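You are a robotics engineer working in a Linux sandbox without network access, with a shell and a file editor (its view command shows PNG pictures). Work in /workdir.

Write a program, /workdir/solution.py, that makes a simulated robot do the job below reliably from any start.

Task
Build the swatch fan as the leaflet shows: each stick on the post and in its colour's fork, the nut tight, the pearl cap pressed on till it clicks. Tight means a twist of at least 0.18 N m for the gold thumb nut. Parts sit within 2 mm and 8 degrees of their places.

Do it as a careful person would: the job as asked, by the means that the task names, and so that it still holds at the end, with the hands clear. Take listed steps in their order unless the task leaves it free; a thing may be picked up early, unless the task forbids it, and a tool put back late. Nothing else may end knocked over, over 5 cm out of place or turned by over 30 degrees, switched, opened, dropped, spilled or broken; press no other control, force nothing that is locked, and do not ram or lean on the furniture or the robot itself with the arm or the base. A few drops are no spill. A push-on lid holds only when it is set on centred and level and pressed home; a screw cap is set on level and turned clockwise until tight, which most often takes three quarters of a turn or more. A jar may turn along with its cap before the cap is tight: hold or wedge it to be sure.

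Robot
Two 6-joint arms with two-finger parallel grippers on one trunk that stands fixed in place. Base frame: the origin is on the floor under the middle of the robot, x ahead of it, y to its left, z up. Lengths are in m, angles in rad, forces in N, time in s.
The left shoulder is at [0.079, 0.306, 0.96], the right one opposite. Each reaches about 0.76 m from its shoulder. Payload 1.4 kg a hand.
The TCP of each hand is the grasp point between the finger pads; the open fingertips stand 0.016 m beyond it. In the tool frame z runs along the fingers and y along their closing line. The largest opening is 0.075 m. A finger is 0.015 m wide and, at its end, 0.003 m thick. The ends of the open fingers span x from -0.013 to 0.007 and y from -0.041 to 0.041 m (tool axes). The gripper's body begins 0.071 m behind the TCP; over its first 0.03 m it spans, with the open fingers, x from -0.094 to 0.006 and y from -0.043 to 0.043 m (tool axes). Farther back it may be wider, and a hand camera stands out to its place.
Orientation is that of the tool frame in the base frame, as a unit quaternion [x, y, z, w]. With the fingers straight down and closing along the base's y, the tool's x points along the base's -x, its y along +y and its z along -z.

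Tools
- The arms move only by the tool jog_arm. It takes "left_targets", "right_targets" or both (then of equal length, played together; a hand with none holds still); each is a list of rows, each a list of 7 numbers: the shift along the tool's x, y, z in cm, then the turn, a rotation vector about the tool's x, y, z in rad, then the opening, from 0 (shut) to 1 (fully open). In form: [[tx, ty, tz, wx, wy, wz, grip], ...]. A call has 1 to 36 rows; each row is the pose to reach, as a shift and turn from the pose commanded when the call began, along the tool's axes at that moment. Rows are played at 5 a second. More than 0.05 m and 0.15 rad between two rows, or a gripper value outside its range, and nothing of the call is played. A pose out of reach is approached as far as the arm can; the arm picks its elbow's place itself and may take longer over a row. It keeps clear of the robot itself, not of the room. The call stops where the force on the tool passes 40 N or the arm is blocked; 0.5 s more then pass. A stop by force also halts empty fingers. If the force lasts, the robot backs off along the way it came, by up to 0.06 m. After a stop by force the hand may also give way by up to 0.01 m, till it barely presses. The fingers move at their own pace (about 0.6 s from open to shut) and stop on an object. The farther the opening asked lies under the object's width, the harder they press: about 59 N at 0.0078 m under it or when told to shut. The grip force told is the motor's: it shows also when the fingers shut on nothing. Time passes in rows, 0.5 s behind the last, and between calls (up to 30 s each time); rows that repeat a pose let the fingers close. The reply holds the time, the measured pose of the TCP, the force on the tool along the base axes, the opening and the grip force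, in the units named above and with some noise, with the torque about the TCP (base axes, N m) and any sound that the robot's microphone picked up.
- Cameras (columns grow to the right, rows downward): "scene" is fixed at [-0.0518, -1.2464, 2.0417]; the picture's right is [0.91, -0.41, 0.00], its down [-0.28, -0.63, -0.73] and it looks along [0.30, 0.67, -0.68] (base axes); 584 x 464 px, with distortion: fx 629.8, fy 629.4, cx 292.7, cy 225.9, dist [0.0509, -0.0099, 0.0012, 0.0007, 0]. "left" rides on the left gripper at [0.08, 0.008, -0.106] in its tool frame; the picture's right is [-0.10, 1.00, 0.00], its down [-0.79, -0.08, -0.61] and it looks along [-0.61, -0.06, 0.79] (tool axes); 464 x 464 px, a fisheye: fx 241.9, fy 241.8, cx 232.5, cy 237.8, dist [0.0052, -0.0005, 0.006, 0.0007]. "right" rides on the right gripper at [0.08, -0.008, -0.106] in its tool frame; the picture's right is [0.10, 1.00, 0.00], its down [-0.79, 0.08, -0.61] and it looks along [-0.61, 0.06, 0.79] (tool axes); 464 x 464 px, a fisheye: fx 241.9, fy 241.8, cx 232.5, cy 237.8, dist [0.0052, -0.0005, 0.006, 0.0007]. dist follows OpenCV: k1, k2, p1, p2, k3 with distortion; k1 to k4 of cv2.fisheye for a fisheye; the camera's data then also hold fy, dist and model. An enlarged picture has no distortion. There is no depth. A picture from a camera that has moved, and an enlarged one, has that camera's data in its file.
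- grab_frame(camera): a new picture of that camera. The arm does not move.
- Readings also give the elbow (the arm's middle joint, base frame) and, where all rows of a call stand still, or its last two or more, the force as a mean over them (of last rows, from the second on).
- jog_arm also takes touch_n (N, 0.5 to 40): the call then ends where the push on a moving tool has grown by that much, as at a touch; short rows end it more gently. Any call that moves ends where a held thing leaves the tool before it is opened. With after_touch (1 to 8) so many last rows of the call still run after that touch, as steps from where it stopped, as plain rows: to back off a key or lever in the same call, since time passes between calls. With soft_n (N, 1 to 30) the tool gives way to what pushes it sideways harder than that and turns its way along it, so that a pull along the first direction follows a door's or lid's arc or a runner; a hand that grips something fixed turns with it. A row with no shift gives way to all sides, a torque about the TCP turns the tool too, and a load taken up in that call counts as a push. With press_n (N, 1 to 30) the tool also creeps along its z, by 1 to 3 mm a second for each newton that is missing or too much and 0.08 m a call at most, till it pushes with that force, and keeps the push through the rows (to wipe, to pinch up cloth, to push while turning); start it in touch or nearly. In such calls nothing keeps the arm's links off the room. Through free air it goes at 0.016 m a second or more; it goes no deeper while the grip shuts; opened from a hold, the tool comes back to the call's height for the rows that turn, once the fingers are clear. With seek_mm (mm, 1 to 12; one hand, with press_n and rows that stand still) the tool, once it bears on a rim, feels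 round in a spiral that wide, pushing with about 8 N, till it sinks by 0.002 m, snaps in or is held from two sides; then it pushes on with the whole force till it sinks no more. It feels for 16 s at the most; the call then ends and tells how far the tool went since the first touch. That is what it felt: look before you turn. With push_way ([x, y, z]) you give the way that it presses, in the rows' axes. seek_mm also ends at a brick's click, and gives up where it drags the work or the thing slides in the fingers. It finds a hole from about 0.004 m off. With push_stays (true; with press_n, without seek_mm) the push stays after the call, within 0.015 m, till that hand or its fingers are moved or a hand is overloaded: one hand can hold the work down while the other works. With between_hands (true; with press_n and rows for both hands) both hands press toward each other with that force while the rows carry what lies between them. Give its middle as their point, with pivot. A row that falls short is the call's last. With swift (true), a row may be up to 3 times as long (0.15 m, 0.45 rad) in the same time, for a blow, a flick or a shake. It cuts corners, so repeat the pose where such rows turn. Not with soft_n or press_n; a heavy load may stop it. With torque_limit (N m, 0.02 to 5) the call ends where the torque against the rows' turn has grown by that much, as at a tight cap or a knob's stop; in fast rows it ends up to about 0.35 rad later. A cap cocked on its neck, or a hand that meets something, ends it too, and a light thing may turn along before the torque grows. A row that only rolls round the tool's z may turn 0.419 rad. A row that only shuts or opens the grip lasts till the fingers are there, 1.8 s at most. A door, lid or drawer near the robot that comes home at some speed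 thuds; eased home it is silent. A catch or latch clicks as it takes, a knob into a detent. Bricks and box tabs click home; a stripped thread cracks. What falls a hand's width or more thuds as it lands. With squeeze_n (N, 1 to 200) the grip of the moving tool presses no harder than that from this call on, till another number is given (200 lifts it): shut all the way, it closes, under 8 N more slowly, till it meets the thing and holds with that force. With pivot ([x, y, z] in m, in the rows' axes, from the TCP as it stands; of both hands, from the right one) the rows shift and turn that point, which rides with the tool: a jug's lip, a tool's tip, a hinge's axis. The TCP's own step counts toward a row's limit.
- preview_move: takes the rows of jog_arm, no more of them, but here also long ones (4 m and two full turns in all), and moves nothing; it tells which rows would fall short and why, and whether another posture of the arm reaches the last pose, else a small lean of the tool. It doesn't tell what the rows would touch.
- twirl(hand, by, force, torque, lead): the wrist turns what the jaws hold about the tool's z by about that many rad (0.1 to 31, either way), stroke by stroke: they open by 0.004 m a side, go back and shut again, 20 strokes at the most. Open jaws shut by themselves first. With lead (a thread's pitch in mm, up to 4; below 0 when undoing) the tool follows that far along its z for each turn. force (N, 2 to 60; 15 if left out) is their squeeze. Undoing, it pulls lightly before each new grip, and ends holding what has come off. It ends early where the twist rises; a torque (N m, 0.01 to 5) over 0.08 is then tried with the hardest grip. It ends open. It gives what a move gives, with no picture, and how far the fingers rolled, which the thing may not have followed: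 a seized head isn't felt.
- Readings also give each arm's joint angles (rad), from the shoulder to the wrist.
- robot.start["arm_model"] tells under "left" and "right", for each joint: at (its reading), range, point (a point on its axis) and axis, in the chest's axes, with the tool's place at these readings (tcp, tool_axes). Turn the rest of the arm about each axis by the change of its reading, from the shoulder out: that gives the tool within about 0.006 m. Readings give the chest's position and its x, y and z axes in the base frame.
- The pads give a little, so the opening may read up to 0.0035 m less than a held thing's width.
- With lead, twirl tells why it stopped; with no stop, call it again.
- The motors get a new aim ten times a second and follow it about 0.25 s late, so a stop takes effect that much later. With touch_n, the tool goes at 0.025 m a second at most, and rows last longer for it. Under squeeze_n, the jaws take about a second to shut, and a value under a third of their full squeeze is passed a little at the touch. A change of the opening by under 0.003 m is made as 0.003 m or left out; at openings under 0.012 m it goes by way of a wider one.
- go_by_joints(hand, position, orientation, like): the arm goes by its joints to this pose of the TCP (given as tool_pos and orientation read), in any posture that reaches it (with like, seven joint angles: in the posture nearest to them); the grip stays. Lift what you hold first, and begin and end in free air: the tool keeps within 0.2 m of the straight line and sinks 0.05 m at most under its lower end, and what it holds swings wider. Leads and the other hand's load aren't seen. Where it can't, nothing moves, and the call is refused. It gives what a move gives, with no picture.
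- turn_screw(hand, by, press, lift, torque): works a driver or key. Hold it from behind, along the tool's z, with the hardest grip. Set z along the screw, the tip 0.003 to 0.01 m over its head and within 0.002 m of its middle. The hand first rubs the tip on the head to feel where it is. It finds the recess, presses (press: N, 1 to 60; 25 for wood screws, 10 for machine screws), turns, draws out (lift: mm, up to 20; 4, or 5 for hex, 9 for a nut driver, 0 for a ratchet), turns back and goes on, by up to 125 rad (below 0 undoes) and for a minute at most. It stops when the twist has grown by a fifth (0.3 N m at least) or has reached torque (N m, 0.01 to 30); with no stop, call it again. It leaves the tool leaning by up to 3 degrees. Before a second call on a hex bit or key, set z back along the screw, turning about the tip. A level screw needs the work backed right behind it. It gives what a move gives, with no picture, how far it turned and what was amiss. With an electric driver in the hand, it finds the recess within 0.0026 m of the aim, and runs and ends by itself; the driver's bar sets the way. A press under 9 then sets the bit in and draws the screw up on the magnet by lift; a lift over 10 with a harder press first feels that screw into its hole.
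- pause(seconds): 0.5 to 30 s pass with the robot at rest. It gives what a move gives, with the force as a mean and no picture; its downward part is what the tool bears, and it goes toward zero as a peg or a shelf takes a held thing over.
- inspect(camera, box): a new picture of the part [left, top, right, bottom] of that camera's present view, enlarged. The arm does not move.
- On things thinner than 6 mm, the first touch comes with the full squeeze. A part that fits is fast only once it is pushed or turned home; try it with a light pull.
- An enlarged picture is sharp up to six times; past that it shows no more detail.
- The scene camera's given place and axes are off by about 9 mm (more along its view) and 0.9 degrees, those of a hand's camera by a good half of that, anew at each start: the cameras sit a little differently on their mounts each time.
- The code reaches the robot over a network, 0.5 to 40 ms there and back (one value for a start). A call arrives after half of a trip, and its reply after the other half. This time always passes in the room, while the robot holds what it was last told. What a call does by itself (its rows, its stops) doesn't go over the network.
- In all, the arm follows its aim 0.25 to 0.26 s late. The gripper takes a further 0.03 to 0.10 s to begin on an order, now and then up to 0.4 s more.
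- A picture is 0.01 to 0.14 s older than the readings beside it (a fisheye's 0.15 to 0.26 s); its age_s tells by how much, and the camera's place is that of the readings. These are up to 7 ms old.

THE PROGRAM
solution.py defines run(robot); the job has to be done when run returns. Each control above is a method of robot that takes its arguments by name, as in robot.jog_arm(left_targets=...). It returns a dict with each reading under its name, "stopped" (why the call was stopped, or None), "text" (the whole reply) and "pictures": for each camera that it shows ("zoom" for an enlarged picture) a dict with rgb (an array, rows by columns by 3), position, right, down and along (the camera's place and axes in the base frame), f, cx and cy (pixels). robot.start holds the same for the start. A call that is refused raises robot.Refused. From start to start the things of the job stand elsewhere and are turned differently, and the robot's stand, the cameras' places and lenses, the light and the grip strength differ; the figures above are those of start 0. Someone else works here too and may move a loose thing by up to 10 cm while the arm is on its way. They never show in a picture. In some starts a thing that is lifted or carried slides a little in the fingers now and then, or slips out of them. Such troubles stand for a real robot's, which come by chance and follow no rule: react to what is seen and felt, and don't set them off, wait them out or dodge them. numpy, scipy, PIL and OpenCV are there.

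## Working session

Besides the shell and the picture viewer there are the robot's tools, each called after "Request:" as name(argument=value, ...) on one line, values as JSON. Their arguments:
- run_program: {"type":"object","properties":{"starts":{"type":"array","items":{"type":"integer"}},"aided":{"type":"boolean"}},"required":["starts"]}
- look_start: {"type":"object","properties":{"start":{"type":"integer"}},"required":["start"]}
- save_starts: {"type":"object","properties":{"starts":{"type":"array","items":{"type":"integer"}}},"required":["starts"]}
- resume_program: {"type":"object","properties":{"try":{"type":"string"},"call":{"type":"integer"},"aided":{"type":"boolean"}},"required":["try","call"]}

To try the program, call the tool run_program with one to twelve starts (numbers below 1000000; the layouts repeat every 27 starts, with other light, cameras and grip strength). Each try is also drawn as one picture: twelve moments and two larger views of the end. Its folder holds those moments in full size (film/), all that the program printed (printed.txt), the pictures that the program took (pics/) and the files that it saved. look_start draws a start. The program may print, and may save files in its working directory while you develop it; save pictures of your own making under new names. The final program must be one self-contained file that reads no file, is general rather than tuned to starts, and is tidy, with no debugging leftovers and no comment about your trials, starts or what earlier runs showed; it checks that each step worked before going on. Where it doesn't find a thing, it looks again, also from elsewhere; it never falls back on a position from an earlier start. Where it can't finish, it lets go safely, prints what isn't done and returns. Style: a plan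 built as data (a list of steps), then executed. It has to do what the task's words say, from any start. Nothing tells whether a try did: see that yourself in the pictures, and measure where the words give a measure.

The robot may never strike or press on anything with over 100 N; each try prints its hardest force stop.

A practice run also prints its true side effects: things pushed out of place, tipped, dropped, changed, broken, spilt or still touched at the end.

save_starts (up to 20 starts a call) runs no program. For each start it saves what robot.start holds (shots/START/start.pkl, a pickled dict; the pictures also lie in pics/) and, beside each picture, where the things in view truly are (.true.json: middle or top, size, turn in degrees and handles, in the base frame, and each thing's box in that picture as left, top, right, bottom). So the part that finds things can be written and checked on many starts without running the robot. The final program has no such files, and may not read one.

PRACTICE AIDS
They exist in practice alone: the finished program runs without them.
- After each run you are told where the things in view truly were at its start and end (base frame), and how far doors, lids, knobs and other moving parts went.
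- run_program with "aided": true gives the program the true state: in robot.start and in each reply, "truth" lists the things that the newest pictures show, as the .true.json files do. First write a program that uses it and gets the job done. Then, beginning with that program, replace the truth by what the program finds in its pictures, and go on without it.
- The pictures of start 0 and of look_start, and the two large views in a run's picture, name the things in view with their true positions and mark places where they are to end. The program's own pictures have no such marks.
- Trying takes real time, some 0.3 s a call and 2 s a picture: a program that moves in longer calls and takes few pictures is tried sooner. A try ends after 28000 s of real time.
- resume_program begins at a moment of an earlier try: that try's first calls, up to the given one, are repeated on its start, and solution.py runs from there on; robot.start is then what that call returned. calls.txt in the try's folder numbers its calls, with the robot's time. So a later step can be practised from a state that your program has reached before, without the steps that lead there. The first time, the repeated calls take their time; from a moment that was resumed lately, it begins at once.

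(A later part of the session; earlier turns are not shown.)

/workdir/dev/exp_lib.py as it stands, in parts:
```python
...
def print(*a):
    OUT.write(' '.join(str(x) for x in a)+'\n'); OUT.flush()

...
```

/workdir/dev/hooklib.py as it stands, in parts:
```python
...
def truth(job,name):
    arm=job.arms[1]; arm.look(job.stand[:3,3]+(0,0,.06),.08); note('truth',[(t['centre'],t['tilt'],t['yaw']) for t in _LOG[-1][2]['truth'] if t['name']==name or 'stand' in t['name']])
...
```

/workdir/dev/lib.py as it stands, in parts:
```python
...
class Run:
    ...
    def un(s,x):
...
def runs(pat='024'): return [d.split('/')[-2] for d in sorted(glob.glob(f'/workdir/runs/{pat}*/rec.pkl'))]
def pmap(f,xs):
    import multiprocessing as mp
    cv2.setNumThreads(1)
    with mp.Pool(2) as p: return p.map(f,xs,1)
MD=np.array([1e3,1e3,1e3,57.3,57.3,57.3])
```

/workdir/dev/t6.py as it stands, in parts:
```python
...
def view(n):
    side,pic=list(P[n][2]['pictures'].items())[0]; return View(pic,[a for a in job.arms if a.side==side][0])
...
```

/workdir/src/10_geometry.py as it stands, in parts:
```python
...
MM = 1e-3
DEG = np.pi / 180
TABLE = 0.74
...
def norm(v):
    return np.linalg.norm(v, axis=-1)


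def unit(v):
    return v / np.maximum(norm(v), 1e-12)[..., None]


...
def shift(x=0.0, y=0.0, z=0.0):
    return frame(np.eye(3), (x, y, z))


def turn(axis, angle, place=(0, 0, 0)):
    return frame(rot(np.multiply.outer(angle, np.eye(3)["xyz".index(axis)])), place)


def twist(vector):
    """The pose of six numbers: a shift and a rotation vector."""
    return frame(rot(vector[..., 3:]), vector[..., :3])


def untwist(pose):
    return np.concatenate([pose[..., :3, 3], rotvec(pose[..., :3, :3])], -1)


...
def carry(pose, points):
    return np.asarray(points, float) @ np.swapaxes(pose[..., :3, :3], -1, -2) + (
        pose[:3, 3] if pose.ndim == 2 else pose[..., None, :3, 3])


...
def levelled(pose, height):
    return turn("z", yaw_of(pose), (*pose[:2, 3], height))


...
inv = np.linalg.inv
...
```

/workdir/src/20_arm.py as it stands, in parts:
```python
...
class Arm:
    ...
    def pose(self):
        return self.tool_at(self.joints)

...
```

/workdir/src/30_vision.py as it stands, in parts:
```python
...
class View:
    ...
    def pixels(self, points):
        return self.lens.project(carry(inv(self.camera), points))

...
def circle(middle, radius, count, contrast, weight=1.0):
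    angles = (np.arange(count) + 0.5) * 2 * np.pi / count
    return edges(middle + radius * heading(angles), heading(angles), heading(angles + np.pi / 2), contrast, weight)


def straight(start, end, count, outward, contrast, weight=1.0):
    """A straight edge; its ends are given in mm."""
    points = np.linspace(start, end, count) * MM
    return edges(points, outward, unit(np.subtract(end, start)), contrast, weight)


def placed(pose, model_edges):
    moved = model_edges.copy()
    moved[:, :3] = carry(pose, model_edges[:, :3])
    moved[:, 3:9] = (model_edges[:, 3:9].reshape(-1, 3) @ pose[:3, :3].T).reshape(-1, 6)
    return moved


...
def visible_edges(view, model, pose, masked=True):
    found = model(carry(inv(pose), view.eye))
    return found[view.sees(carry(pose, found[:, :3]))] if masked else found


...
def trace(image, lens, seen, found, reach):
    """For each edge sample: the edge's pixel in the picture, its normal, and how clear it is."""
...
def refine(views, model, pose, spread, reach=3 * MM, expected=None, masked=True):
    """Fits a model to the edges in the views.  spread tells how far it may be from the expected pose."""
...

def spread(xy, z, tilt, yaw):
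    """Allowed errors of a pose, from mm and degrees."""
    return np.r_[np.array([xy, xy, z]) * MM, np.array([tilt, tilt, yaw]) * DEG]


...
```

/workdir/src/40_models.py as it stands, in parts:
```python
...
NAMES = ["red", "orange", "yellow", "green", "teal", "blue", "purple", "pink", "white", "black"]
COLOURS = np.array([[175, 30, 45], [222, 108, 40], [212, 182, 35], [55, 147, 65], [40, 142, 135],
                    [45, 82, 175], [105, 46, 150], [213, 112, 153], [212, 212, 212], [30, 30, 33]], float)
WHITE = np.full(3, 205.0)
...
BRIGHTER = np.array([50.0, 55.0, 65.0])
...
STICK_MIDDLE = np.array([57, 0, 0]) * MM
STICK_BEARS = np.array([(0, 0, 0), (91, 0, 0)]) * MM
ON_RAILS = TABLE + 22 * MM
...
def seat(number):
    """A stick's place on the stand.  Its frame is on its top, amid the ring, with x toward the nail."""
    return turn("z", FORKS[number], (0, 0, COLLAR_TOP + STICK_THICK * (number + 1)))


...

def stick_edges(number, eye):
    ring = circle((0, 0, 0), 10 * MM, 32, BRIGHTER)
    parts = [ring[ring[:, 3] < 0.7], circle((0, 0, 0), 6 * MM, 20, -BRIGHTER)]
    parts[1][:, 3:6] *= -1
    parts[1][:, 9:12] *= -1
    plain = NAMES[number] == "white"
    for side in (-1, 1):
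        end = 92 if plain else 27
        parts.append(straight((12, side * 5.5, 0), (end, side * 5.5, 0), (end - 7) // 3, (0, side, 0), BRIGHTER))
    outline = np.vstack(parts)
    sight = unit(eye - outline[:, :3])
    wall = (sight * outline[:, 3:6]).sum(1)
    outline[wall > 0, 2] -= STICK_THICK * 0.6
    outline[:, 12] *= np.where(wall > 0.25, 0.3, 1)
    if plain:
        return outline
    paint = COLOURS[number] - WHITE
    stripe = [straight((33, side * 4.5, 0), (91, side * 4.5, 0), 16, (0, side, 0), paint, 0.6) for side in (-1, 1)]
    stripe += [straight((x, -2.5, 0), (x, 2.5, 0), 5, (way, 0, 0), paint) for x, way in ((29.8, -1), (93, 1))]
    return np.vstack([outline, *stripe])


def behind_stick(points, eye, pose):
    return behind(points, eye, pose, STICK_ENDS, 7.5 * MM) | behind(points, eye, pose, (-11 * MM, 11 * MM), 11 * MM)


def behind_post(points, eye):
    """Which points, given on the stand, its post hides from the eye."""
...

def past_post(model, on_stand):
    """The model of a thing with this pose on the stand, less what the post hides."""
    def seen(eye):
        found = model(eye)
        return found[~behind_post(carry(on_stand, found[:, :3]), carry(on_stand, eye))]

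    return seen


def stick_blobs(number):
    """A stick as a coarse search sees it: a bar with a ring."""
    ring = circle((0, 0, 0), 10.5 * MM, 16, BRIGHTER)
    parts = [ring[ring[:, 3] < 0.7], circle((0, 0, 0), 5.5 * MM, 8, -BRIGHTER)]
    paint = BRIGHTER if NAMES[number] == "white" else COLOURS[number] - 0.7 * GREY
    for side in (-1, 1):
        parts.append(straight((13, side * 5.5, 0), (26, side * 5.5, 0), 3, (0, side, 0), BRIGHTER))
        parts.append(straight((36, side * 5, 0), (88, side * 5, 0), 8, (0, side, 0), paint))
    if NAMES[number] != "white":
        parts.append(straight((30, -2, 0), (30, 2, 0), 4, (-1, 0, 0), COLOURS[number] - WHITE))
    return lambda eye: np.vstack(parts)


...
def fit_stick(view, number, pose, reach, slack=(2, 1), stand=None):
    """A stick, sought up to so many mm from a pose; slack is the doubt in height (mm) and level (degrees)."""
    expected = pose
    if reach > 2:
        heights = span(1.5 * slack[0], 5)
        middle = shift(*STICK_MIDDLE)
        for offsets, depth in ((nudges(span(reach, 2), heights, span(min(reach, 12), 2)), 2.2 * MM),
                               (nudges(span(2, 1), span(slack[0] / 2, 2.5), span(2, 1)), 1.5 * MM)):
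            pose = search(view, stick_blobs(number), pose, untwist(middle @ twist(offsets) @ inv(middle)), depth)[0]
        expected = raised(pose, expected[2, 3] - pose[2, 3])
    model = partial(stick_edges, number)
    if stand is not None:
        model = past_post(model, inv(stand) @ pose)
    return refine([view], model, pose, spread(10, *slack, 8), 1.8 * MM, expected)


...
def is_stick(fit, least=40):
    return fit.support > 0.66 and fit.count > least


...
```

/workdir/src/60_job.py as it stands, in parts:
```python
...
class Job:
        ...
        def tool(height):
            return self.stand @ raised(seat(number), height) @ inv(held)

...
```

```bash
cd /workdir/dev; python3 - <<'E'
import pickle,numpy as np
np.set_printoptions(precision=2,suppress=True,linewidth=200)
D=pickle.load(open('c6.pkl','rb'))
for d in D:
    a=d[7]
    if a[0]<.62 or np.abs(a[2:5]).max()>1.4 or abs(a[6])>1.2: print(d[0],d[1][0],d[2],f'{d[3]}/{d[4]}','old %.2f'%d[5],a)
E
```

```text
30:121 l 6 0/6 old 0.94 [ 0.92 70.    1.96 -0.06  0.48  0.05 -0.48  0.11]
30:122 l 6 1/6 old 0.92 [ 0.91 72.    2.1  -0.18  0.52  0.06 -0.43  0.29]
30:123 l 6 2/6 old 0.91 [ 0.91 64.    2.05 -0.07  0.43  0.09 -0.46  0.16]
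30:124 l 6 3/6 old 0.89 [ 0.91 61.    2.06 -0.14  0.25  0.04 -0.53  0.23]
30:125 l 6 4/6 old 0.88 [ 0.9  58.    2.16 -0.13  0.12  0.05 -0.57  0.23]
30:126 l 6 5/6 old 0.83 [ 0.85 52.    2.19 -0.18 -0.    0.03 -0.6   0.26]
30:147 r 8 0/1 old 0.46 [ 0.74 49.    1.79  0.02  0.95 -0.07  0.18  0.75]
37:30 l 0 7/17 old 0.66 [ 0.62 41.    2.28 -0.95 -0.31 -0.06  2.02  0.85]
37:31 l 0 8/17 old 0.85 [ 0.6  39.    2.45 -1.02 -0.34 -0.05  2.1   0.85]
37:32 l 0 9/17 old 0.69 [ 0.38 25.   -0.11 -0.04 -0.92  0.05  1.86  0.24]
37:33 l 0 10/17 old 0.62 [ 0.47 29.   -0.22 -0.19 -0.79  0.11  1.91  0.35]
37:34 l 0 11/17 old 0.82 [ 0.49 26.    0.26  0.38 -1.05 -0.03  1.95 -1.05]
37:35 l 0 12/17 old 0.85 [ 0.48 28.   -0.27  0.19 -0.77  0.03  1.87 -0.78]
37:36 l 0 13/17 old 0.85 [ 0.45 25.    0.09  0.48 -0.94 -0.02  1.92 -1.19]
37:37 l 0 14/17 old 0.82 [ 0.4  22.   -0.44 -0.13 -0.81  0.06  1.79  0.31]
37:38 l 0 15/17 old 0.83 [ 0.55 28.   -2.    0.32 -0.76 -0.04  1.17 -0.93]
37:39 l 0 16/17 old 0.88 [ 0.48 18.   -0.32  0.48 -1.   -0.04  1.8  -1.19]
40:51 l 0 0/12 old 0.93 [ 0.93 76.    0.14 -1.85 -0.1   0.07  0.01  0.99]
40:52 l 0 1/12 old 0.93 [ 0.98 80.    0.19 -1.94 -0.09  0.1   0.    1.08]
40:53 l 0 2/12 old 0.93 [ 0.94 70.    0.22 -1.98 -0.16  0.19  0.06  1.08]
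40:54 l 0 3/12 old 0.95 [ 0.96 71.    0.2  -2.02 -0.07  0.22  0.07  1.1 ]
40:55 l 0 4/12 old 0.95 [ 0.97 73.    0.21 -2.06 -0.1   0.17  0.01  1.14]
40:56 l 0 5/12 old 0.95 [ 0.93 66.    0.22 -2.06 -0.12  0.14  0.04  1.21]
40:57 l 0 6/12 old 0.95 [ 0.97 69.    0.27 -2.11 -0.08  0.16  0.02  1.21]
40:58 l 0 7/12 old 0.97 [ 0.98 69.    0.24 -2.11 -0.01  0.15  0.04  1.25]
40:59 l 0 8/12 old 0.96 [ 0.96 71.    0.21 -2.09  0.17  0.18  0.07  1.22]
40:60 l 0 9/12 old 0.89 [ 0.95 61.    0.2  -2.03  0.08  0.22  0.07  1.17]
40:61 l 0 10/12 old 0.88 [ 0.87 56.    0.21 -2.09 -0.13  0.09  0.06  1.4 ]
40:62 l 0 11/12 old 0.84 [ 0.79 47.    0.21 -2.09 -0.07  0.07  0.06  1.44]
40:77 l 2 0/8 old 0.85 [ 0.86 71.   -0.33 -2.37 -0.03  0.03 -0.05  1.6 ]
40:78 l 2 1/8 old 0.76 [ 0.83 68.   -0.42 -2.23  0.29  0.02  0.1   1.43]
40:79 l 2 2/8 old 0.82 [ 0.84 62.   -0.17 -2.24 -0.05  0.05  0.02  1.54]
40:80 l 2 3/8 old 0.86 [ 0.83 60.   -0.28 -2.21 -0.03  0.04 -0.01  1.53]
40:81 l 2 4/8 old 0.92 [ 0.88 64.   -0.19 -2.17 -0.02  0.16  0.07  1.38]
40:82 l 2 5/8 old 0.81 [ 0.82 54.   -0.18 -2.07  0.06  0.08  0.11  1.39]
40:83 l 2 6/8 old 0.88 [ 0.85 52.   -0.33 -2.    0.12  0.11  0.11  0.98]
40:84 l 2 7/8 old 0.66 [ 0.57 31.    0.01  0.   -0.03 -0.    0.21  0.03]
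40:98 l 4 0/10 old 0.84 [ 0.91 74.   -0.65 -1.75 -0.16  0.02  0.31  0.99]
40:99 l 4 1/10 old 0.83 [ 0.91 74.   -0.57 -1.89 -0.21  0.01  0.33  1.14]
40:100 l 4 2/10 old 0.81 [ 0.91 74.   -0.61 -1.85 -0.12  0.05  0.37  1.02]
40:101 l 4 3/10 old 0.86 [ 0.88 66.   -0.36 -2.03 -0.44  0.01  0.32  1.25]
40:102 l 4 4/10 old 0.83 [ 0.84 63.   -0.59 -2.13 -0.23  0.01  0.3   1.37]
40:103 l 4 5/10 old 0.84 [ 0.85 64.   -0.43 -2.07 -0.35  0.08  0.33  1.29]
40:104 l 4 6/10 old 0.90 [ 0.92 64.   -0.49 -2.07 -0.45 -0.03  0.26  1.25]
40:105 l 4 7/10 old 0.86 [ 0.89 66.   -0.48 -2.1  -0.33  0.04  0.33  1.28]
40:106 l 4 8/10 old 0.89 [ 0.82 53.   -0.41 -2.06 -0.52  0.01  0.26  1.36]
40:107 l 4 9/10 old 0.80 [ 0.7  42.   -0.44 -1.87 -0.2  -0.11  0.42  0.45]
40:122 l 6 0/8 old 0.83 [ 0.92 75.   -0.33 -2.08  0.06  0.1   0.26  1.19]
40:123 l 6 1/8 old 0.81 [ 0.85 70.   -0.28 -2.07  0.09  0.13  0.29  1.17]
40:124 l 6 2/8 old 0.90 [ 0.91 66.   -0.1  -2.21 -0.36  0.03  0.1   1.4 ]
40:125 l 6 3/8 old 0.89 [ 0.89 65.   -0.08 -2.19 -0.36  0.08  0.13  1.42]
40:126 l 6 4/8 old 0.87 [ 0.86 65.   -0.06 -2.21 -0.26  0.04  0.21  1.38]
40:127 l 6 5/8 old 0.88 [ 0.85 60.   -0.09 -2.19 -0.31  0.04  0.14  1.4 ]
40:128 l 6 6/8 old 0.79 [ 0.81 56.   -0.05 -2.13 -0.2   0.03  0.24  1.37]
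40:129 l 6 7/8 old 0.80 [ 0.49 30.   -0.22 -0.33  0.1  -0.07  0.34  0.18]
47:65 r 3 0/7 old 0.78 [ 0.7  64.   -1.75 -0.18 -1.12 -0.   -0.64 -0.56]
47:66 r 3 1/7 old 0.83 [ 0.81 72.   -2.05 -0.1  -0.66 -0.01 -0.46 -0.59]
47:67 r 3 2/7 old 0.84 [ 0.79 71.   -2.18 -0.09 -0.38  0.05 -0.35 -0.65]
47:68 r 3 3/7 old 0.83 [ 0.77 69.   -2.16 -0.1  -0.46  0.06 -0.39 -0.63]
47:69 r 3 4/7 old 0.87 [ 0.8  67.   -1.83 -0.21 -1.05 -0.08 -0.6  -0.56]
47:70 r 3 5/7 old 0.90 [ 0.86 59.   -1.6  -0.23 -1.52 -0.17  0.96 -0.31]
47:71 r 3 6/7 old 0.78 [ 0.7  44.   -1.97 -0.2  -0.31  0.01 -0.24 -0.68]
47:132 r 8 7/8 old 0.89 [ 0.78 41.   -1.54 -0.59 -1.21 -0.06  0.33  0.04]
```

```bash
cd /workdir/dev; python3 q2.py 024 | sed 's/\[ */[/g; s/  */ /g'; grep -A32 "hover 9" ../runs/024_start48/out.txt | cut -c1-200 | grep -v "see "
```

```text
start28 0l12:[-0.4 -0.8 0.6] 1r16:[-0.2 -0.1 0.5] 2l16:[-0.8 -0.4 1.5] 3r12:[0.1 0.1 1.2] 4l20:[-1.2 0.2 1. ] 5r16:[-1.2 -0.2 1.9] 6l16:[-1.2 -0.4 0.7] 7r12:[-0.8 -0.4 1.6] 8r16:[-1.3 -0.1 -0.5] 9l16:[-1.1 -0.3 1.3]
start30 0l12:[-0.9 0.4 1.2] 1r32:[-1.7 0.1 1.4] 2l20:[-1.3 0.3 2.2] 3r36:[-2.2 0.1 1.5] 4l20:[-1.1 0.1 2. ] 5r32:[-1.1 0.6 1.2] 6l16:[-0.8 0.5 1.7] 7r32:[-0.9 1.2 1.5]
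start32 0l12:[-0.1 -0.6 0.8] 1r28:[-0.8 -0. 1.4] 2l28:[-1.4 0.1 1.3] 3r28:[-1. 0.4 1.5] 4l28:[-1.2 0.6 1.8] 5r28:[-1.2 0.7 1.3] 6l28:[-1.2 0.6 0.9] 7r28:[-1.7 0.8 1.5] 8r28:[-1.8 0.5 1.2] 9l24:[-1.2 0.6 1.3]
start35 0l12:[-0.6 -0.3 0.5]
start37 0l12:[-1.3 -0.9 2. ] 1r32:[-2.1 -0.6 2.1] 2l12:[-0.9 -0.4 2.5] 3l32:[-0.6 -0.2 0.6] 4l12:[-0.5 -0.8 1.1]
start38 0l12:[-0.2 -0.3 0.8] 1r12:[-0.3 0.4 1.5] 2l12:[-0.3 -0. 0.9] 3r12:[-0.3 0.5 1.1] 4l12:[-0.9 0.4 1.1] 5r16:[-1.4 0.6 2. ] 6l12:[-1.2 0.3 1.5] 7r12:[-0.9 0.5 1.3] 8r12:[-1. 0.6 -0.8] 9l12:[-1.2 0.4 0.9]
start39 0l12:[-0.8 -0.1 1.5] 1r20:[-0.6 0. 0.5] 2l12:[-1.5 -0.2 1.6] 3r12:[0.2 -0.1 -0.3] 4l12:[-1.5 -0.8 1.4] 5r24:[-1.1 -0.5 1.2] 6l12:[-1. -0.5 1.5] 7r20:[-0.7 -0.4 1.4] 8r12:[-0.6 -0.6 -2.7] 9l12:[-0.6 -0.6 1.2]
start40 0l12:[-1.2 -0.5 0.9] 1r20:[-0.8 -0.6 1.7] 2l12:[-0.7 -0.9 0.9] 3r16:[-0.5 -0.5 1. ] 4l12:[-0.3 -1. 0.4] 5r20:[-0.6 0.1 1.2] 6l12:[0. -0.2 0.5] 7r12:[-0.5 0.4 1.2] 8r12:[-0.9 0.5 -0.9]
start41 0l12:[-1.2 0.1 1.1] 1r16:[-0.9 0.1 1.4] 2l12:[-0.5 -0. 0.9] 3r16:[-0.6 0.4 1.5] 4l16:[-1. 0.4 1. ] 5r16:[-0.8 0.4 1.2] 6l16:[-1.5 -0.2 1.5] 7r12:[-1.1 -0.4 1.3] 8r12:[-0.5 -0.3 1.4] 9l16:[-1.1 -0.5 0.5]
start43 0l12:[-1. 0. 1.1] 1r16:[-0.7 0.5 1.1] 2l12:[-0.4 -0.7 1.2] 3r12:[-0.1 0.3 0.9] 4l16:[-0.8 -0.3 1.2] 5r12:[-0.3 0.5 0.6] 6l12:[-0.7 0.3 1.2] 7r12:[-1. 0.5 1. ]
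start47 0l12:[-0.4 -0.4 1. ] 1r12:[-0.2 -0.2 -0.7] 2l20:[-0.5 -0.1 1. ] 3r16:[-1. 0. -0.8] 4l24:[-0.9 -0.5 1.2] 5r12:[-0.3 0. 1.3] 6l24:[-1.2 0.1 1.3] 7r12:[-0.2 0.2 0.3] 8r24:[-1. 0.1 0. ] 9l24:[-0.1 0.3 1.3]
start48 0l20:[-0.8 -0.8 1.4] 1r12:[-0.4 -0.7 1.3] 2l24:[-1.1 -0.7 2.2] 3r12:[-0.1 -0.5 1. ] 4l24:[-0.8 0. 1.8] 5r12:[-0.8 0.2 1.1] 6l24:[-2.1 0.2 2.2] 7r12:[-1.1 0. 1.4] 8r12:[-0.6 -0.1 2.1] 9l24:[-2.4 0.1 3.3]
0 [-0.7 -0.4 1.1] [0.4 0.4 0.4]
1 [-0.8 -0.1 1.1] [0.6 0.4 0.7]
2 [-0.9 -0.3 1.5] [0.4 0.4 0.6]
3 [-0.6 0. 0.8] [0.6 0.3 0.7]
4 [-0.9 -0.2 1.3] [0.3 0.5 0.4]
5 [-0.9 0.2 1.3] [0.4 0.4 0.4]
6 [-1.1 0.1 1.3] [0.5 0.4 0.5]
7 [-0.9 0.2 1.2] [0.4 0.5 0.4]
8 [-1. 0.1 -0. ] [0.4 0.4 1.5]
9 [-1.1 -0. 1.4] [0.7 0.4 0.8]
pitch 12.0 50 [-0.6 -0.1 0.9] [0.4 0.5 0.8]
pitch 16.0 18 [-0.9 -0. 1. ] [0.3 0.4 0.7]
pitch 20.0 9 [-0.8 -0.1 1.4] [0.3 0.4 0.5]
pitch 24.0 10 [-1.2 -0. 1.6] [0.6 0.4 0.8]
pitch 28.0 8 [-1.3 0.5 1.4] [0.3 0.3 0.2]
pitch 32.0 5 [-1.3 0.2 1.3] [0.5 0.6 0.5]
pitch 36.0 1 [-2.2 0.1 1.5] [0. 0. 0.]
[330/123] hover 9 left 24 0.85 [ 2.45 -1.03 -1.4   0.01 -0.66  0.54] z 0.7606
[332/124]   at grip 0.87 [-1.52  1.09  0.07] z 0.7605
[339/126]   stage 40 ring [ 0.04  0.62 -0.4 ] fork [ 0.04  0.5  -0.2 ] F [0.0, -1.0, 0.5]
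[341/127]   stage 8 ring [1.03 1.06 1.2 ] fork [1.03 0.93 1.49] F [-0.1, -0.5, 0.9]
[343/128]   stage 8 ring [ 1.21  0.16 -0.94] fork [ 1.21  0.11 -0.72] F [0.5, 0.3, -0.3]
[345/129]   stage 8 ring [ 0.85  0.78 -0.57] fork [ 0.85  0.6  -0.67] F [-0.7, 0.8, -0.2]
[347/130]   stage -1.5 ring [0.63 0.66 0.51] fork [0.63 0.8  0.74] F [0.5, 0.2, 0.2]
[350/131] laid 9 0.81 0.87 [ 0.89  0.71  0.65  0.86  0.68 -1.64] t 554.9
[350/131] DONE lay the black stick
[360/135] DONE look over the table
[363/137]   spot hub cover [ 562. -418.  750.] 0.7103 0.9913 True
[367/139]   measured hub cover [ 559.42 -421.67  753.88] tilt [0, 1] [np.float64(0.93), np.float64(0.93)]
[367/139]   grip right yaw -119 pitch 0 cost 0.7119 footing [0.31] headroom 0.07738
[369/140]   at part 0.9525 [ -0.98   1.63 -33.36] depth -2.647
[371/141]   at part 0.9535 [-1.16  3.67 -0.91] depth -2.069
[373/142]   at part 0.9535 [1.03 0.68 2.48] depth -1.858
[375/143]   at part 0.9384 [-0.27  1.5  -1.01] depth -2.084
[376/143]   width 0.03
[378/144]     held 1 [ 0.07 -0.37 16.1 ] [-0.02  0.01 -1.  ] was [ 1.21  0.   14.51]
[381/145]     held 1 [ 0.28  0.02 16.36] [-0.02 -0.   -1.  ] was [ 1.08 -0.48 14.47]
[382/146]     stand 0.89 [382.79 -50.54 740.53] -78.88
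[384/147]     stand 0.91 [383.34 -51.31 740.5 ] -79.01
[385/148]     held 1 [ 0.01 -0.01 16.13] [-0.02 -0.   -1.  ] was [ 1.36 -0.1  14.61]
[386/148]   touch [-2.14  4.23 77.99]
[388/149]     stand 0.88 [383.09 -51.37 740.39] -79.03
[389/150]     held 0.9846 [-0.31  0.27 16.65] [-0.02 -0.   -1.  ] was [-0.17  0.01 16.42]
[390/150]   feel 0 0 [0. 0. 0.] [ 0.71  0.03 68.96] [1.2, 0.0, 0.5]
```

```bash
cd /workdir/dev; export OMP_NUM_THREADS=1 OPENBLAS_NUM_THREADS=1; cat > c7.py <<'E'
from lib import *
def mk(n,scale,free=True):
    def m(eye):
        f=stick_edges(n,eye).copy(); f[:,:2]*=scale
        if free: f[(np.abs(f[:,9:12])==BRIGHTER).all(1),9:12]=0
        return f
    return m
def carries(R):
    out=[]; last=None; picks=[]
    for i,e in enumerate(R.rec):
        if e['fn']=='fit_stick' and e['caller']=='pick_stick':
            if e['args'][3]==8: picks=[]
            picks.append(e); cur=None
        if e['fn']=='fit_stand' and e['caller']=='see_both':
            if cur is None: cur=dict(picks=picks,see=[]); out.append(cur)
            cur['see'].append(e)
    return out
def centred(h0):
    h=h0.copy(); ax=unit(h0[:3,0]*[1,0,1]); h[:3,:3]=np.array([ax,[0,1,0],np.cross(ax,[0,1,0])]).T
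    h[:3,3]=carry(h0,(.061,0,0))*[1,0,1]-.061*ax; return h
VAR=dict(a=(1,None,0,1),b=(.99,None,0,1),c=(.99,.7,0,1),d=(.99,.2,0,1),e=(.99,None,1,1),f=(.99,.7,1,1),g=(.99,.7,0,0),h=(.99,.7,.5,1))
def work(name):
    R=Run(name); out=[]
    for c in carries(R):
        pe=c['picks'][-1]; v0=R.un(pe['args'][0]); n=pe['args'][1]; p0=R.un(pe['res']).pose; row={}
        views=[(R.un(e['args'][0]),R.un(e['res'])) for e in c['see'][:7]]
        for key,(scale,zs,upd,fr) in VAR.items():
            m=mk(n,scale,fr)
            if zs is None: f=refine([v0],m,p0,spread(10,2,.5,8),1.8*MM)
            else: f=refine([v0],m,p0,spread(10,zs,.5,8),1.8*MM,levelled(p0,ON_RAILS))
            h=centred(inv(v0.tool)@f.pose); errs=[]
            for k,(v,st) in enumerate(views):
                if st.support<.6: continue
                p=v.tool@h; g=refine([v],past_post(m,inv(st.pose)@p),p,spread(2,upd*0.5+.02,upd*.3+.02,2),1.8*MM)
                if g.support>.66: h=inv(v.tool)@g.pose
                t=v.truth.get(NAMES[n]+' swatch stick'); s=v.truth.get('swatch fan stand')
                if t and s and k>=1 and k<=3:
                    tr=carry(inv(turn('z',s['yaw']*DEG,(*s['centre'][:2],TABLE))@seat(n)),t['centre'])
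                    errs.append(tr-carry(inv(st.pose@seat(n))@v.tool@h,STICK_MIDDLE))
            row[key]=np.mean(errs,0)*1e3 if errs else np.full(3,np.nan)
        out.append((v0.tag,v0.arm.side,n,np.degrees(np.arccos(-v0.tool[2,2])),row))
    return out
if __name__=='__main__':
    D=sum(pmap(work,runs()),[]); pickle.dump(D,open('c7.pkl','wb'))
    for key in VAR:
        A=np.array([d[4][key] for d in D]); P=np.array([d[3] for d in D]); ok=np.isfinite(A).all(1); A=A[ok]; P=P[ok]
        print(key,VAR[key],len(A),'mean',A.mean(0).round(2),'std',A.std(0).round(2),'x range',np.percentile(A[:,0],[0,5,95,100]).round(1),'x slope/10deg',np.polyfit(P,A[:,0],1)[0].round(3)*10)
E
time python3 c7.py
```

```text
a (1, None, 0, 1) 103 mean [-0.75 -0.11  1.19] std [0.58 0.46 0.73] x range [-2.8 -1.6  0.2  0.9] x slope/10deg -0.36
b (0.99, None, 0, 1) 103 mean [-0.36 -0.11  0.42] std [0.54 0.48 0.76] x range [-2.2 -1.1  0.5  1.3] x slope/10deg -0.24
c (0.99, 0.7, 0, 1) 103 mean [ 0.38 -0.1  -0.4 ] std [0.59 0.52 0.86] x range [-1.9 -0.4  1.2  2.2] x slope/10deg 0.09
d (0.99, 0.2, 0, 1) 103 mean [ 0.56 -0.09 -0.61] std [0.76 0.54 1.02] x range [-2.8 -0.4  1.7  3.4] x slope/10deg 0.21999999999999997
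e (0.99, None, 1, 1) 103 mean [-0.34 -0.11  0.41] std [0.47 0.49 0.61] x range [-1.7 -1.   0.4  0.9] x slope/10deg -0.19
f (0.99, 0.7, 1, 1) 103 mean [ 0.27 -0.11 -0.26] std [0.49 0.52 0.73] x range [-1.1 -0.5  1.   1.7] x slope/10deg 0.05
g (0.99, 0.7, 0, 0) 103 mean [ 0.37 -0.1  -0.4 ] std [0.58 0.53 0.86] x range [-1.9 -0.4  1.2  1.6] x slope/10deg 0.08
h (0.99, 0.7, 0.5, 1) 103 mean [ 0.34 -0.1  -0.35] std [0.55 0.52 0.78] x range [-1.6 -0.4  1.2  2.1] x slope/10deg 0.08
real	0m44.778s
user	1m24.389s
sys	0m1.322s
```

```bash
cd /workdir; export OMP_NUM_THREADS=1 OPENBLAS_NUM_THREADS=1; python3 - <<'E'
from tools.ed import sub
sub('40_models.py',[
(('def stick_edges','    outline = np.vstack(parts)'),'''def stick_edges(number, eye, contrast=BRIGHTER):
    """A stick's outline and stripe.  They show a little smaller than they are."""
    ring, hole = circle((0, 0, 0), 10 * MM, 32, contrast), circle((0, 0, 0), 6 * MM, 20, contrast)
    hole[:, 3:6] *= -1
    parts = [ring[ring[:, 3] < 0.7], hole]
    plain = NAMES[number] == "white"
    for side in (-1, 1):
        end = 92 if plain else 27
        parts.append(straight((12, side * 5.5, 0), (end, side * 5.5, 0), (end - 7) // 3, (0, side, 0), contrast))
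'''),
(('''    if plain:
        return outline''','def behind_stick'),'''    parts = [outline]
    if not plain:
        paint = COLOURS[number] - WHITE
        parts += [straight((33, side * 4.5, 0), (91, side * 4.5, 0), 16, (0, side, 0), paint, 0.6) for side in (-1, 1)]
        parts += [straight((x, -2.5, 0), (x, 2.5, 0), 5, (way, 0, 0), paint) for x, way in ((29.8, -1), (93, 1))]
    found = np.vstack(parts)
    found[:, :2] *= 0.985
    return found


'''),
(('def past_post','def stick_blobs'),'''def stick_over_stand(number, on_stand):
    """A stick with this pose on the stand, where it may show against anything, less what the post hides."""
    def model(eye):
        found = stick_edges(number, eye, 0)
        return found[~behind_post(carry(on_stand, found[:, :3]), carry(on_stand, eye))]

    return model


'''),
('''    model = partial(stick_edges, number)
    if stand is not None:
        model = past_post(model, inv(stand) @ pose)
    return refine([view], model, pose, spread(10, *slack, 8), 1.8 * MM, expected)
''','''    model = partial(stick_edges, number) if stand is None else stick_over_stand(number, inv(stand) @ pose)
    return refine([view], model, pose, spread(10, *slack, 8), 1.8 * MM, expected)


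def follow_stick(view, number, pose, stand):
    """A stick over the stand: about where it is thought to be, unless it shows clearly better elsewhere."""
    fit = refine([view], stick_over_stand(number, inv(stand) @ pose), pose, spread(2, 0.5, 0.3, 2), 1.8 * MM)
    for reach, slack in ((4, (2, 4)), (16, (6, 8))):
        if fit.support < 0.72:
            other = fit_stick(view, number, pose, reach, slack, stand)
            if is_stick(other, 20) and other.support > fit.support + 0.14:
                fit = other
    return fit
'''),
])
E
cd dev; cat > c8.py <<'E'
from lib import *
from c7 import carries,centred
def step(v,n,h,stand):
    f=follow_stick(v,n,v.tool@h,stand); s=untwist(inv(v.tool@h)@f.pose); s[3]=0
    return (h@twist(s) if f.support>.6 else h),f
def work(name):
    R=Run(name); out=[]; inj=[]; rng=np.random.default_rng(0)
    for c in carries(R):
        pe=c['picks'][-1]; v0=R.un(pe['args'][0]); n=pe['args'][1]; p0=R.un(pe['res']).pose
        h=h0=centred(inv(v0.tool)@fit_stick(v0,n,p0,3,(1,.5)).pose)
        for k,e in enumerate(c['see']):
            v,st=R.un(e['args'][0]),R.un(e['res']); h1,f=step(v,n,h,e['stand'])
            out.append((v.tag,n,k,f.support,f.count,untwist(inv(h)@h1)*MD,untwist(inv(h0)@h1)*MD)); h=h1
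            if k in(0,2) and f.support>.6:
                d=[shift(x=rng.choice([-1,1])*rng.uniform(2.5,10)*MM),shift(.061)@turn('y',rng.choice([-1,1])*rng.uniform(3,10)*DEG)@shift(-.061),shift(z=rng.choice([-1,1])*rng.uniform(2.5,5)*MM)][kind:=rng.integers(3)]
                h2,g=step(v,n,h@d,e['stand']); inj.append((v.tag,n,kind,g.support,untwist(d)*MD,untwist(inv(h)@h2)*MD))
    return out,inj
if __name__=='__main__':
    X=pmap(work,runs()); D=sum((x[0] for x in X),[]); I=sum((x[1] for x in X),[])
    print(len(D),np.percentile([d[3] for d in D],[0,1,5,50]))
    for d in D:
        if d[3]<.62 or (d[2] and (np.abs(d[5][:3]).max()>1.3 or abs(d[5][4])>1.2)): print(*d[:3],'%.2f'%d[3],d[4],d[5].round(1),d[6].round(1))
    for kind in range(3):
        A=np.array([norm(d[5][:3]) for d in I if d[2]==kind]); print('inj',kind,len(A),np.percentile(A,[50,75,90,100]).round(1),(A>2.5).sum(),'unseen',sum(d[3]<=.6 for d in I if d[2]==kind))
    for d in sorted(I,key=lambda d:-norm(d[5][:3]))[:14]: print(*d[:3],'%.2f'%d[3],d[4].round(1),d[5].round(1))
E
time python3 c8.py
```

```text
822 [0.566 0.696 0.75  0.884]
37:30 0 7 0.85 45 [ 0.8 -0.   3.3 -0.   3.6 -0. ] [ 0.5 -0.2  4.  -0.   3.9  0.5]
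37:32 0 9 0.72 39 [ 2.1 -1.1  0.2  0.   2.2  0.5] [ 2.8 -1.2  4.1 -0.   6.2  1.1]
37:33 0 10 0.90 61 [-1.8  1.   4.1  0.   1.9 -0.6] [ 1.5 -0.2  8.4 -0.1  8.1  0.5]
37:65 2 5 0.83 47 [-1.2  0.1  3.5  0.   1.6 -1.1] [-1.5  0.1  4.1 -0.   1.5 -0.6]
39:72 3 6 0.57 31 [-0.  0.  0.  0.  0.  0.] [-0.5 -0.  -0.4  0.   0.4 -0.6]
39:82 3 4 0.80 53 [-0.8 -0.1  2.1  0.   1.  -0. ] [-0.7 -0.1  2.1  0.   1.1 -0.5]
inj 0 79 [0.4 0.7 1.  2. ] 0 unseen 0
inj 1 55 [3.3 4.  5.  7.6] 35 unseen 1
inj 2 89 [1.7 3.2 3.7 5.1] 32 unseen 1
48:69 4 1 0.36 [0.5 0.  7.6 0.  7.2 0. ] [ 0.5 -0.   7.6 -0.   7.2 -0. ]
28:45 2 1 0.77 [ 0.5  0.  -8.2  0.  -7.7  0. ] [ 3.  -0.8 -5.4 -0.1 -5.5  0.9]
30:96 4 1 0.69 [0.5 0.  7.6 0.  7.2 0. ] [-3.1  0.6  5.1 -0.1  8.3 -1.1]
40:77 2 1 0.81 [ 0.5  0.  -8.2  0.  -7.7  0. ] [ 1.6 -0.7 -5.  -0.1 -7.3  1.1]
43:126 8 2 0.65 [ 0.  0. -5.  0.  0.  0.] [ 1.9 -0.1 -4.7  0.  -0.   1. ]
30:123 6 1 0.80 [ 0.9  0.  10.2  0.   9.6  0. ] [-2.1  0.4  4.6 -0.   2.3 -0.1]
41:64 4 1 0.73 [0.5 0.  7.6 0.  7.2 0. ] [-2.4  0.5  4.4 -0.1  8.  -1. ]
32:69 4 1 0.74 [0.5 0.  7.6 0.  7.2 0. ] [-3.3  0.6  3.6 -0.1  7.2 -1.3]
28:128 9 2 0.69 [ 0.   0.  -4.6  0.   0.   0. ] [ 2.4 -0.2 -4.2  0.  -0.  -0.4]
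43:46 2 1 0.75 [ 0.5  0.  -8.2  0.  -7.7  0. ] [ 1.3 -0.7 -4.6 -0.1 -7.7  1.1]
39:175 9 1 0.74 [  0.9   0.  -10.3   0.   -9.8   0. ] [ 2.4 -0.3 -4.1 -0.  -3.5  0.3]
41:45 2 1 0.83 [ 0.5  0.  -8.2  0.  -7.7  0. ] [ 1.9 -0.6 -4.3 -0.  -3.9  0.5]
38:68 4 1 0.74 [0.5 0.  7.6 0.  7.2 0. ] [-2.   0.3  4.2 -0.   1.7 -0.1]
28:47 2 2 0.72 [ 0.   0.  -4.1  0.   0.   0. ] [ 2.  -0.3 -3.8 -0.  -0.  -0.3]
real	0m23.156s
user	0m40.488s
sys	0m2.424s
```

```bash
cd /workdir/dev; export OMP_NUM_THREADS=1 OPENBLAS_NUM_THREADS=1; cat > c9.py <<'E'
from lib import *
from c7 import carries,centred
G=shift(.061)
def about(model): return lambda eye: placed(inv(G),model(carry(G,eye)))
def cost(v,m,pose):
    found=visible_edges(v,m,pose); t,nrm,clear=trace(v.image,v.lens,inv(v.camera)@pose,found,1.5)
    off=((v.pixels(carry(pose,found[:,:3]))-t)*nrm).sum(1)
    return np.average(clear*np.exp(-(off/0.6)**2),weights=found[:,12])
def follow(v,n,pose,stand,tilt,z,gain,always):
    m=about(stick_over_stand(n,inv(stand)@pose)); p=pose@G
    fit=refine([v],m,p,np.r_[2*MM,2*MM,z*MM,.3*DEG,tilt*DEG,2*DEG],1.8*MM)
    if always:
        best=fit; c0=cost(v,m,fit.pose)
        for t in(-7,-3.5,3.5,7):
            o=refine([v],m,p@turn('y',t*DEG),np.r_[2*MM,2*MM,z*MM,.3*DEG,2*DEG,2*DEG],1.8*MM); c=cost(v,m,o.pose)
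            if o.support>.66 and c>c0+always and (best is fit or c>cb): best,cb=o,c
        fit=best
    fit=fit._replace(pose=fit.pose@inv(G))
    for reach, slack in ((4, (2, 4)), (16, (6, 8))):
        if fit.support < 0.72:
            other = fit_stick(v, n, pose, reach, slack, stand)
            if is_stick(other, 20) and other.support > fit.support + gain: fit = other
    return fit
VAR=dict(a=(.5,.4,.14,0),b=(1.2,.4,.14,0),c=(3,.4,.14,0),d=(.4,.4,.14,.05),e=(.4,.4,.14,.1))
def work(name):
  R=Run(name); res={}
  for key,par in VAR.items():
    def step(v,n,h,stand):
        f=follow(v,n,v.tool@h,stand,*par); s=untwist(inv(v.tool@h)@f.pose); s[3]=0
        return (h@twist(s) if f.support>.6 else h),f
    out=[]; inj=[]; rng=np.random.default_rng(0)
    for c in carries(R):
        pe=c['picks'][-1]; v0=R.un(pe['args'][0]); n=pe['args'][1]; p0=R.un(pe['res']).pose
        h=h0=centred(inv(v0.tool)@fit_stick(v0,n,p0,3,(1,.5)).pose)
        for k,e in enumerate(c['see'][:9]):
            v,st=R.un(e['args'][0]),R.un(e['res']); h1,f=step(v,n,h,e['stand'])
            t=v.truth.get(NAMES[n]+' swatch stick'); s=v.truth.get('swatch fan stand'); err=np.full(3,np.nan)
            if t and s and st.support>.6:
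                err=(carry(inv(turn('z',s['yaw']*DEG,(*s['centre'][:2],TABLE))@seat(n)),t['centre'])-carry(inv(st.pose@seat(n))@v.tool@h1,STICK_MIDDLE))*1e3
            out.append((v.tag,n,k,f.support,f.count,untwist(inv(h)@h1)*MD,untwist(inv(h0)@h1)*MD,err)); h=h1
            if k in(1,) and f.support>.6:
                d=shift(.061)@turn('y',rng.choice([-1,1])*rng.uniform(3,10)*DEG)@shift(-.061)
                h2,g=step(v,n,h@d,e['stand']); inj.append((v.tag,n,1,g.support,untwist(d)*MD,untwist(inv(h)@h2)*MD))
    res[key]=out,inj
  return res
if __name__=='__main__':
    X=pmap(work,runs())
    for key in VAR:
        D=sum((x[key][0] for x in X),[]); I=sum((x[key][1] for x in X),[])
        air=[d for d in D if d[2]<=2]; A=np.array([d[6] for d in air]); E=np.array([d[7] for d in air])
        print(key,VAR[key],'ring z',np.percentile(A[:,2],[0,2,50,98,100]).round(1),'pitch',np.percentile(A[:,4],[0,2,50,98,100]).round(1),'err',np.nanmean(E,0).round(2),np.nanstd(E,0).round(2))
        A=np.array([norm(d[5][:3]) for d in I]); print('   inj',len(A),np.percentile(A,[50,75,90,100]).round(1),(A>2.5).sum())
E
time python3 c9.py
```

```text
a (0.5, 0.4, 0.14, 0) ring z [-1.8 -0.8  0.1  0.7  1.2] pitch [-1.6 -0.4  0.   0.5  0.7] err [-0.21 -0.18  0.1 ] [0.56 0.6  0.66]
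   inj 103 [2.3 3.4 4.8 8.6] 46
b (1.2, 0.4, 0.14, 0) ring z [-2.  -1.5  0.2  1.   2.5] pitch [-1.8 -1.1  0.1  0.8  2.2] err [-0.2  -0.18  0.09] [0.57 0.6  0.67]
   inj 103 [2.  3.3 4.7 8.6] 37
c (3, 0.4, 0.14, 0) ring z [-2.6 -1.8  0.2  1.1  2.7] pitch [-2.5 -1.6  0.1  1.   2.3] err [-0.2  -0.18  0.09] [0.58 0.59 0.67]
   inj 103 [0.9 2.4 4.3 8.6] 25
d (0.4, 0.4, 0.14, 0.05) ring z [-5.  -2.7  0.1  0.7  2.6] pitch [-4.4 -2.7  0.   0.4  2.2] err [-0.24 -0.18  0.08] [0.58 0.59 0.74]
   inj 103 [0.3 0.5 0.8 3.4] 5
e (0.4, 0.4, 0.14, 0.1) ring z [-5.  -0.7  0.1  0.6  1. ] pitch [-4.4 -0.4  0.   0.4  0.5] err [-0.23 -0.18  0.08] [0.57 0.59 0.73]
   inj 103 [0.3 0.5 2.1 3.7] 9
real	3m18.675s
user	6m11.422s
sys	0m8.312s
```

```bash
cd /workdir/dev; export OMP_NUM_THREADS=1 OPENBLAS_NUM_THREADS=1; cat > c10.py <<'E'
from lib import *
from c7 import carries,centred
from c9 import about,cost,G
def hyp(v,n,pose,stand):
    m=about(stick_over_stand(n,inv(stand)@pose)); p=pose@G; out=[]
    for t in(0,-7,-3.5,3.5,7):
        o=refine([v],m,p@turn('y',t*DEG),np.r_[2*MM,2*MM,.4*MM,.3*DEG,(1.5 if t else .4)*DEG,2*DEG],1.8*MM)
        out.append((cost(v,m,o.pose),o.support,o.count,untwist(inv(p)@o.pose)[4]/DEG,o.pose@inv(G)))
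    return out
def work(name):
    R=Run(name); out=[]; rng=np.random.default_rng(0)
    for c in carries(R):
        pe=c['picks'][-1]; v0=R.un(pe['args'][0]); n=pe['args'][1]; p0=R.un(pe['res']).pose
        h=centred(inv(v0.tool)@fit_stick(v0,n,p0,3,(1,.5)).pose)
        for k,e in enumerate(c['see']):
            v=R.un(e['args'][0]); H=hyp(v,n,v.tool@h,e['stand'])
            if H[0][1]>.66: h=inv(v.tool)@H[0][4]
            out.append(('real',v.tag,n,k,len(c['see']),[x[:4] for x in H]))
            if k==1:
                t=rng.choice([-1,1])*rng.uniform(3,9)
                out.append(('inj',v.tag,n,k,t,[x[:4] for x in hyp(v,n,v.tool@h@G@turn('y',t*DEG)@inv(G),e['stand'])]))
    return out
if __name__=='__main__':
    D=sum(pmap(work,runs()),[]); pickle.dump(D,open('c10.pkl','wb'))
    for d in D:
        H=np.array(d[5]); b=1+H[1:,0].argmax()
        if d[0]=='real' and H[b,0]-H[0,0]>.07 and abs(H[b,3])>1.5: print(d[1:5],H[0].round(2),H[b].round(2))
    A=np.array([(abs(d[4]),np.array(d[5])[1:,0].max()-d[5][0][0],np.array(d[5])[1:,0].max()/d[5][0][0]) for d in D if d[0]=='inj'])
    for lo,hi in((3,4.5),(4.5,6),(6,9)): print(lo,hi,np.percentile(A[(A[:,0]>lo)&(A[:,0]<hi),1:],[0,10,50],axis=0).round(2).tolist())
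E
time python3 c10.py
```

```text
('28:129', 9, 3, 4) [ 0.68  0.87 45.    0.07] [ 0.76  0.93 51.   -2.85]
('37:30', 0, 7, 17) [ 0.4   0.48 33.    0.18] [ 0.69  0.9  57.    3.87]
('37:31', 0, 8, 17) [ 0.37  0.49 33.    0.19] [ 0.67  0.86 54.    4.02]
('37:32', 0, 9, 17) [ 0.21  0.34 22.    0.02] [ 0.62  0.85 49.    8.07]
('37:33', 0, 10, 17) [ 0.21  0.37 26.    0.02] [ 0.66  0.89 54.    8.09]
('37:34', 0, 11, 17) [ 0.24  0.36 22.    0.02] [ 0.61  0.77 45.    8.05]
('37:35', 0, 12, 17) [ 0.24  0.37 23.    0.01] [ 0.62  0.79 44.    7.98]
('37:36', 0, 13, 17) [ 0.22  0.32 20.    0.01] [ 0.65  0.82 45.    7.9 ]
('37:37', 0, 14, 17) [ 0.23  0.35 19.   -0.  ] [ 0.67  0.82 41.    7.97]
('37:38', 0, 15, 17) [ 0.24  0.33 19.   -0.  ] [ 0.72  0.8  36.    8.12]
('37:39', 0, 16, 17) [ 0.24  0.35 14.    0.01] [ 0.73  0.89 36.    8.17]
('43:103', 7, 0, 8) [ 0.53  0.84 69.    0.17] [ 0.61  0.89 71.    2.22]
('47:65', 3, 0, 7) [ 0.54  0.69 63.   -0.29] [ 0.64  0.86 72.   -4.59]
('47:67', 3, 2, 7) [ 0.6   0.79 71.   -0.14] [ 0.68  0.81 66.   -3.68]
('47:68', 3, 3, 7) [ 0.58  0.76 68.   -0.09] [ 0.67  0.83 69.   -4.01]
('47:107', 7, 0, 5) [ 0.59  0.75 63.    0.09] [ 0.67  0.86 71.   -2.85]
('48:85', 5, 1, 5) [ 0.64  0.81 70.    0.02] [ 0.72  0.89 75.   -3.01]
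3 4.5 [[0.01, 1.01], [0.05, 1.08], [0.16, 1.29]]
4.5 6 [[0.23, 1.4], [0.24, 1.48], [0.27, 1.55]]
6 9 [[0.16, 1.39], [0.24, 1.65], [0.38, 2.3]]
real	1m13.111s
user	2m9.910s
sys	0m1.740s
```

```bash
cd /workdir; export OMP_NUM_THREADS=1 OPENBLAS_NUM_THREADS=1; python3 - <<'E'
from tools.ed import sub
sub('30_vision.py',[('def spread(','''def agreement(view, model, pose):
    """The share of a model's edges that the picture shows just where they should be."""
    found = visible_edges(view, model, pose)
    if len(found) < 8:
        return 0.0
    target, normal, clear = trace(view.image, view.lens, inv(view.camera) @ pose, found, 1.5)
    off = ((view.pixels(carry(pose, found[:, :3])) - target) * normal).sum(1)
    return np.average(clear * np.exp(-(off / 0.6) ** 2), weights=found[:, 12])


def spread(''')])
sub('40_models.py',[(('def follow_stick','def hue'),'''def follow_stick(view, number, pose, stand):
    """A held stick: about where it is thought to be, unless it clearly has swung or slid in the fingers."""
    model = stick_over_stand(number, inv(stand) @ pose)
    fit = refine([view], model, pose, spread(2, 0.5, 0.3, 2), 1.8 * MM)
    swings = turn("y", np.array([-7, -3.5, 3.5, 7]) * DEG, STICK_HELD) @ shift(*-STICK_HELD)
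    others = [refine([view], model, pose @ swing, spread(2, 1.2, 1.2, 2), 1.8 * MM) for swing in swings]
    if fit.support < 0.72:
        others += [fit_stick(view, number, pose, 4, (2, 4), stand), fit_stick(view, number, pose, 16, (6, 8), stand)]
    return max([fit] + [other for other in others if is_stick(other, 20)],
               key=lambda one: agreement(view, model, one.pose) + 0.12 * (one is fit))


'''),('STICK_BEARS =','STICK_HELD = np.array([61, 0, 0]) * MM\nSTICK_BEARS =')])
E
cd dev; time python3 c8.py
```

```text
822 [0.566 0.689 0.749 0.885]
37:30 0 7 0.92 57 [ 0.3  0.1  4.2 -0.   3.9 -0.1] [ 0.1 -0.1  4.9 -0.   4.2  0.5]
37:32 0 9 0.89 41 [-0.1 -0.   4.9 -0.   4.2 -0.1] [ 0.7 -0.1  9.8 -0.   8.5  0.4]
39:72 3 6 0.57 31 [-0.  0.  0.  0.  0.  0.] [-0.5 -0.  -0.4  0.   0.4 -0.6]
inj 0 79 [0.5 1.1 1.6 2.8] 1 unseen 0
inj 1 55 [1.4 2.  3.6 4.8] 10 unseen 0
inj 2 89 [0.9 1.6 3.3 4.3] 13 unseen 0
39:175 9 1 0.74 [  0.9   0.  -10.3   0.   -9.8   0. ] [ 2.4 -0.3 -4.1 -0.  -3.5  0.3]
48:125 9 2 0.80 [ 0.  0. -5.  0.  0.  0.] [-2.8  0.6  3.3  0.   0.9 -0.2]
28:88 6 1 0.88 [ 0.1  0.  -3.9  0.  -3.6  0. ] [ 1.9 -0.5 -3.5 -0.  -3.6  0.5]
40:79 2 2 0.74 [ 0.   0.  -4.1  0.   0.   0. ] [ 1.1 -0.2 -3.8  0.  -0.  -0.3]
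40:122 6 1 0.94 [ 0.1  0.  -3.9  0.  -3.6  0. ] [ 1.3 -0.5 -3.6 -0.  -3.6  0.6]
39:88 4 1 0.78 [ 0.1  0.  -3.9  0.  -3.6  0. ] [ 1.4  0.1 -3.5  0.  -3.6 -0.3]
38:92 6 1 0.85 [ 0.1  0.  -3.9  0.  -3.6  0. ] [ 1.3 -0.5 -3.5 -0.  -3.7  0.6]
39:125 8 2 0.79 [ 0.   0.  -4.6  0.   0.   0. ] [ 1.2  0.5 -3.5 -0.  -7.3 -1. ]
43:93 6 1 0.80 [ 0.1  0.  -3.9  0.  -3.6  0. ] [ 1.  -0.5 -3.6 -0.  -3.7  0.5]
43:114 8 2 0.65 [ 0.   0.  -3.5  0.   0.   0. ] [ 1.3 -0.1 -3.4 -0.  -0.   0.9]
39:106 6 2 0.72 [0.  0.  3.7 0.  0.  0. ] [-1.3  0.3  3.4 -0.  -0.  -0.1]
47:107 7 2 0.68 [ 0.   0.  -3.7  0.   0.   0. ] [ 1.1 -0.  -3.5  0.  -0.   0.2]
28:54 3 2 0.86 [0.  0.  3.8 0.  0.  0. ] [ 1.   0.1 -3.5 -0.  -5.2 -0.2]
39:96 5 1 0.80 [ 0.9  0.  10.2  0.   9.6  0. ] [-2.1 -0.3  2.9 -0.   1.2 -0.3]
real	2m1.987s
user	3m37.440s
sys	0m7.809s
```

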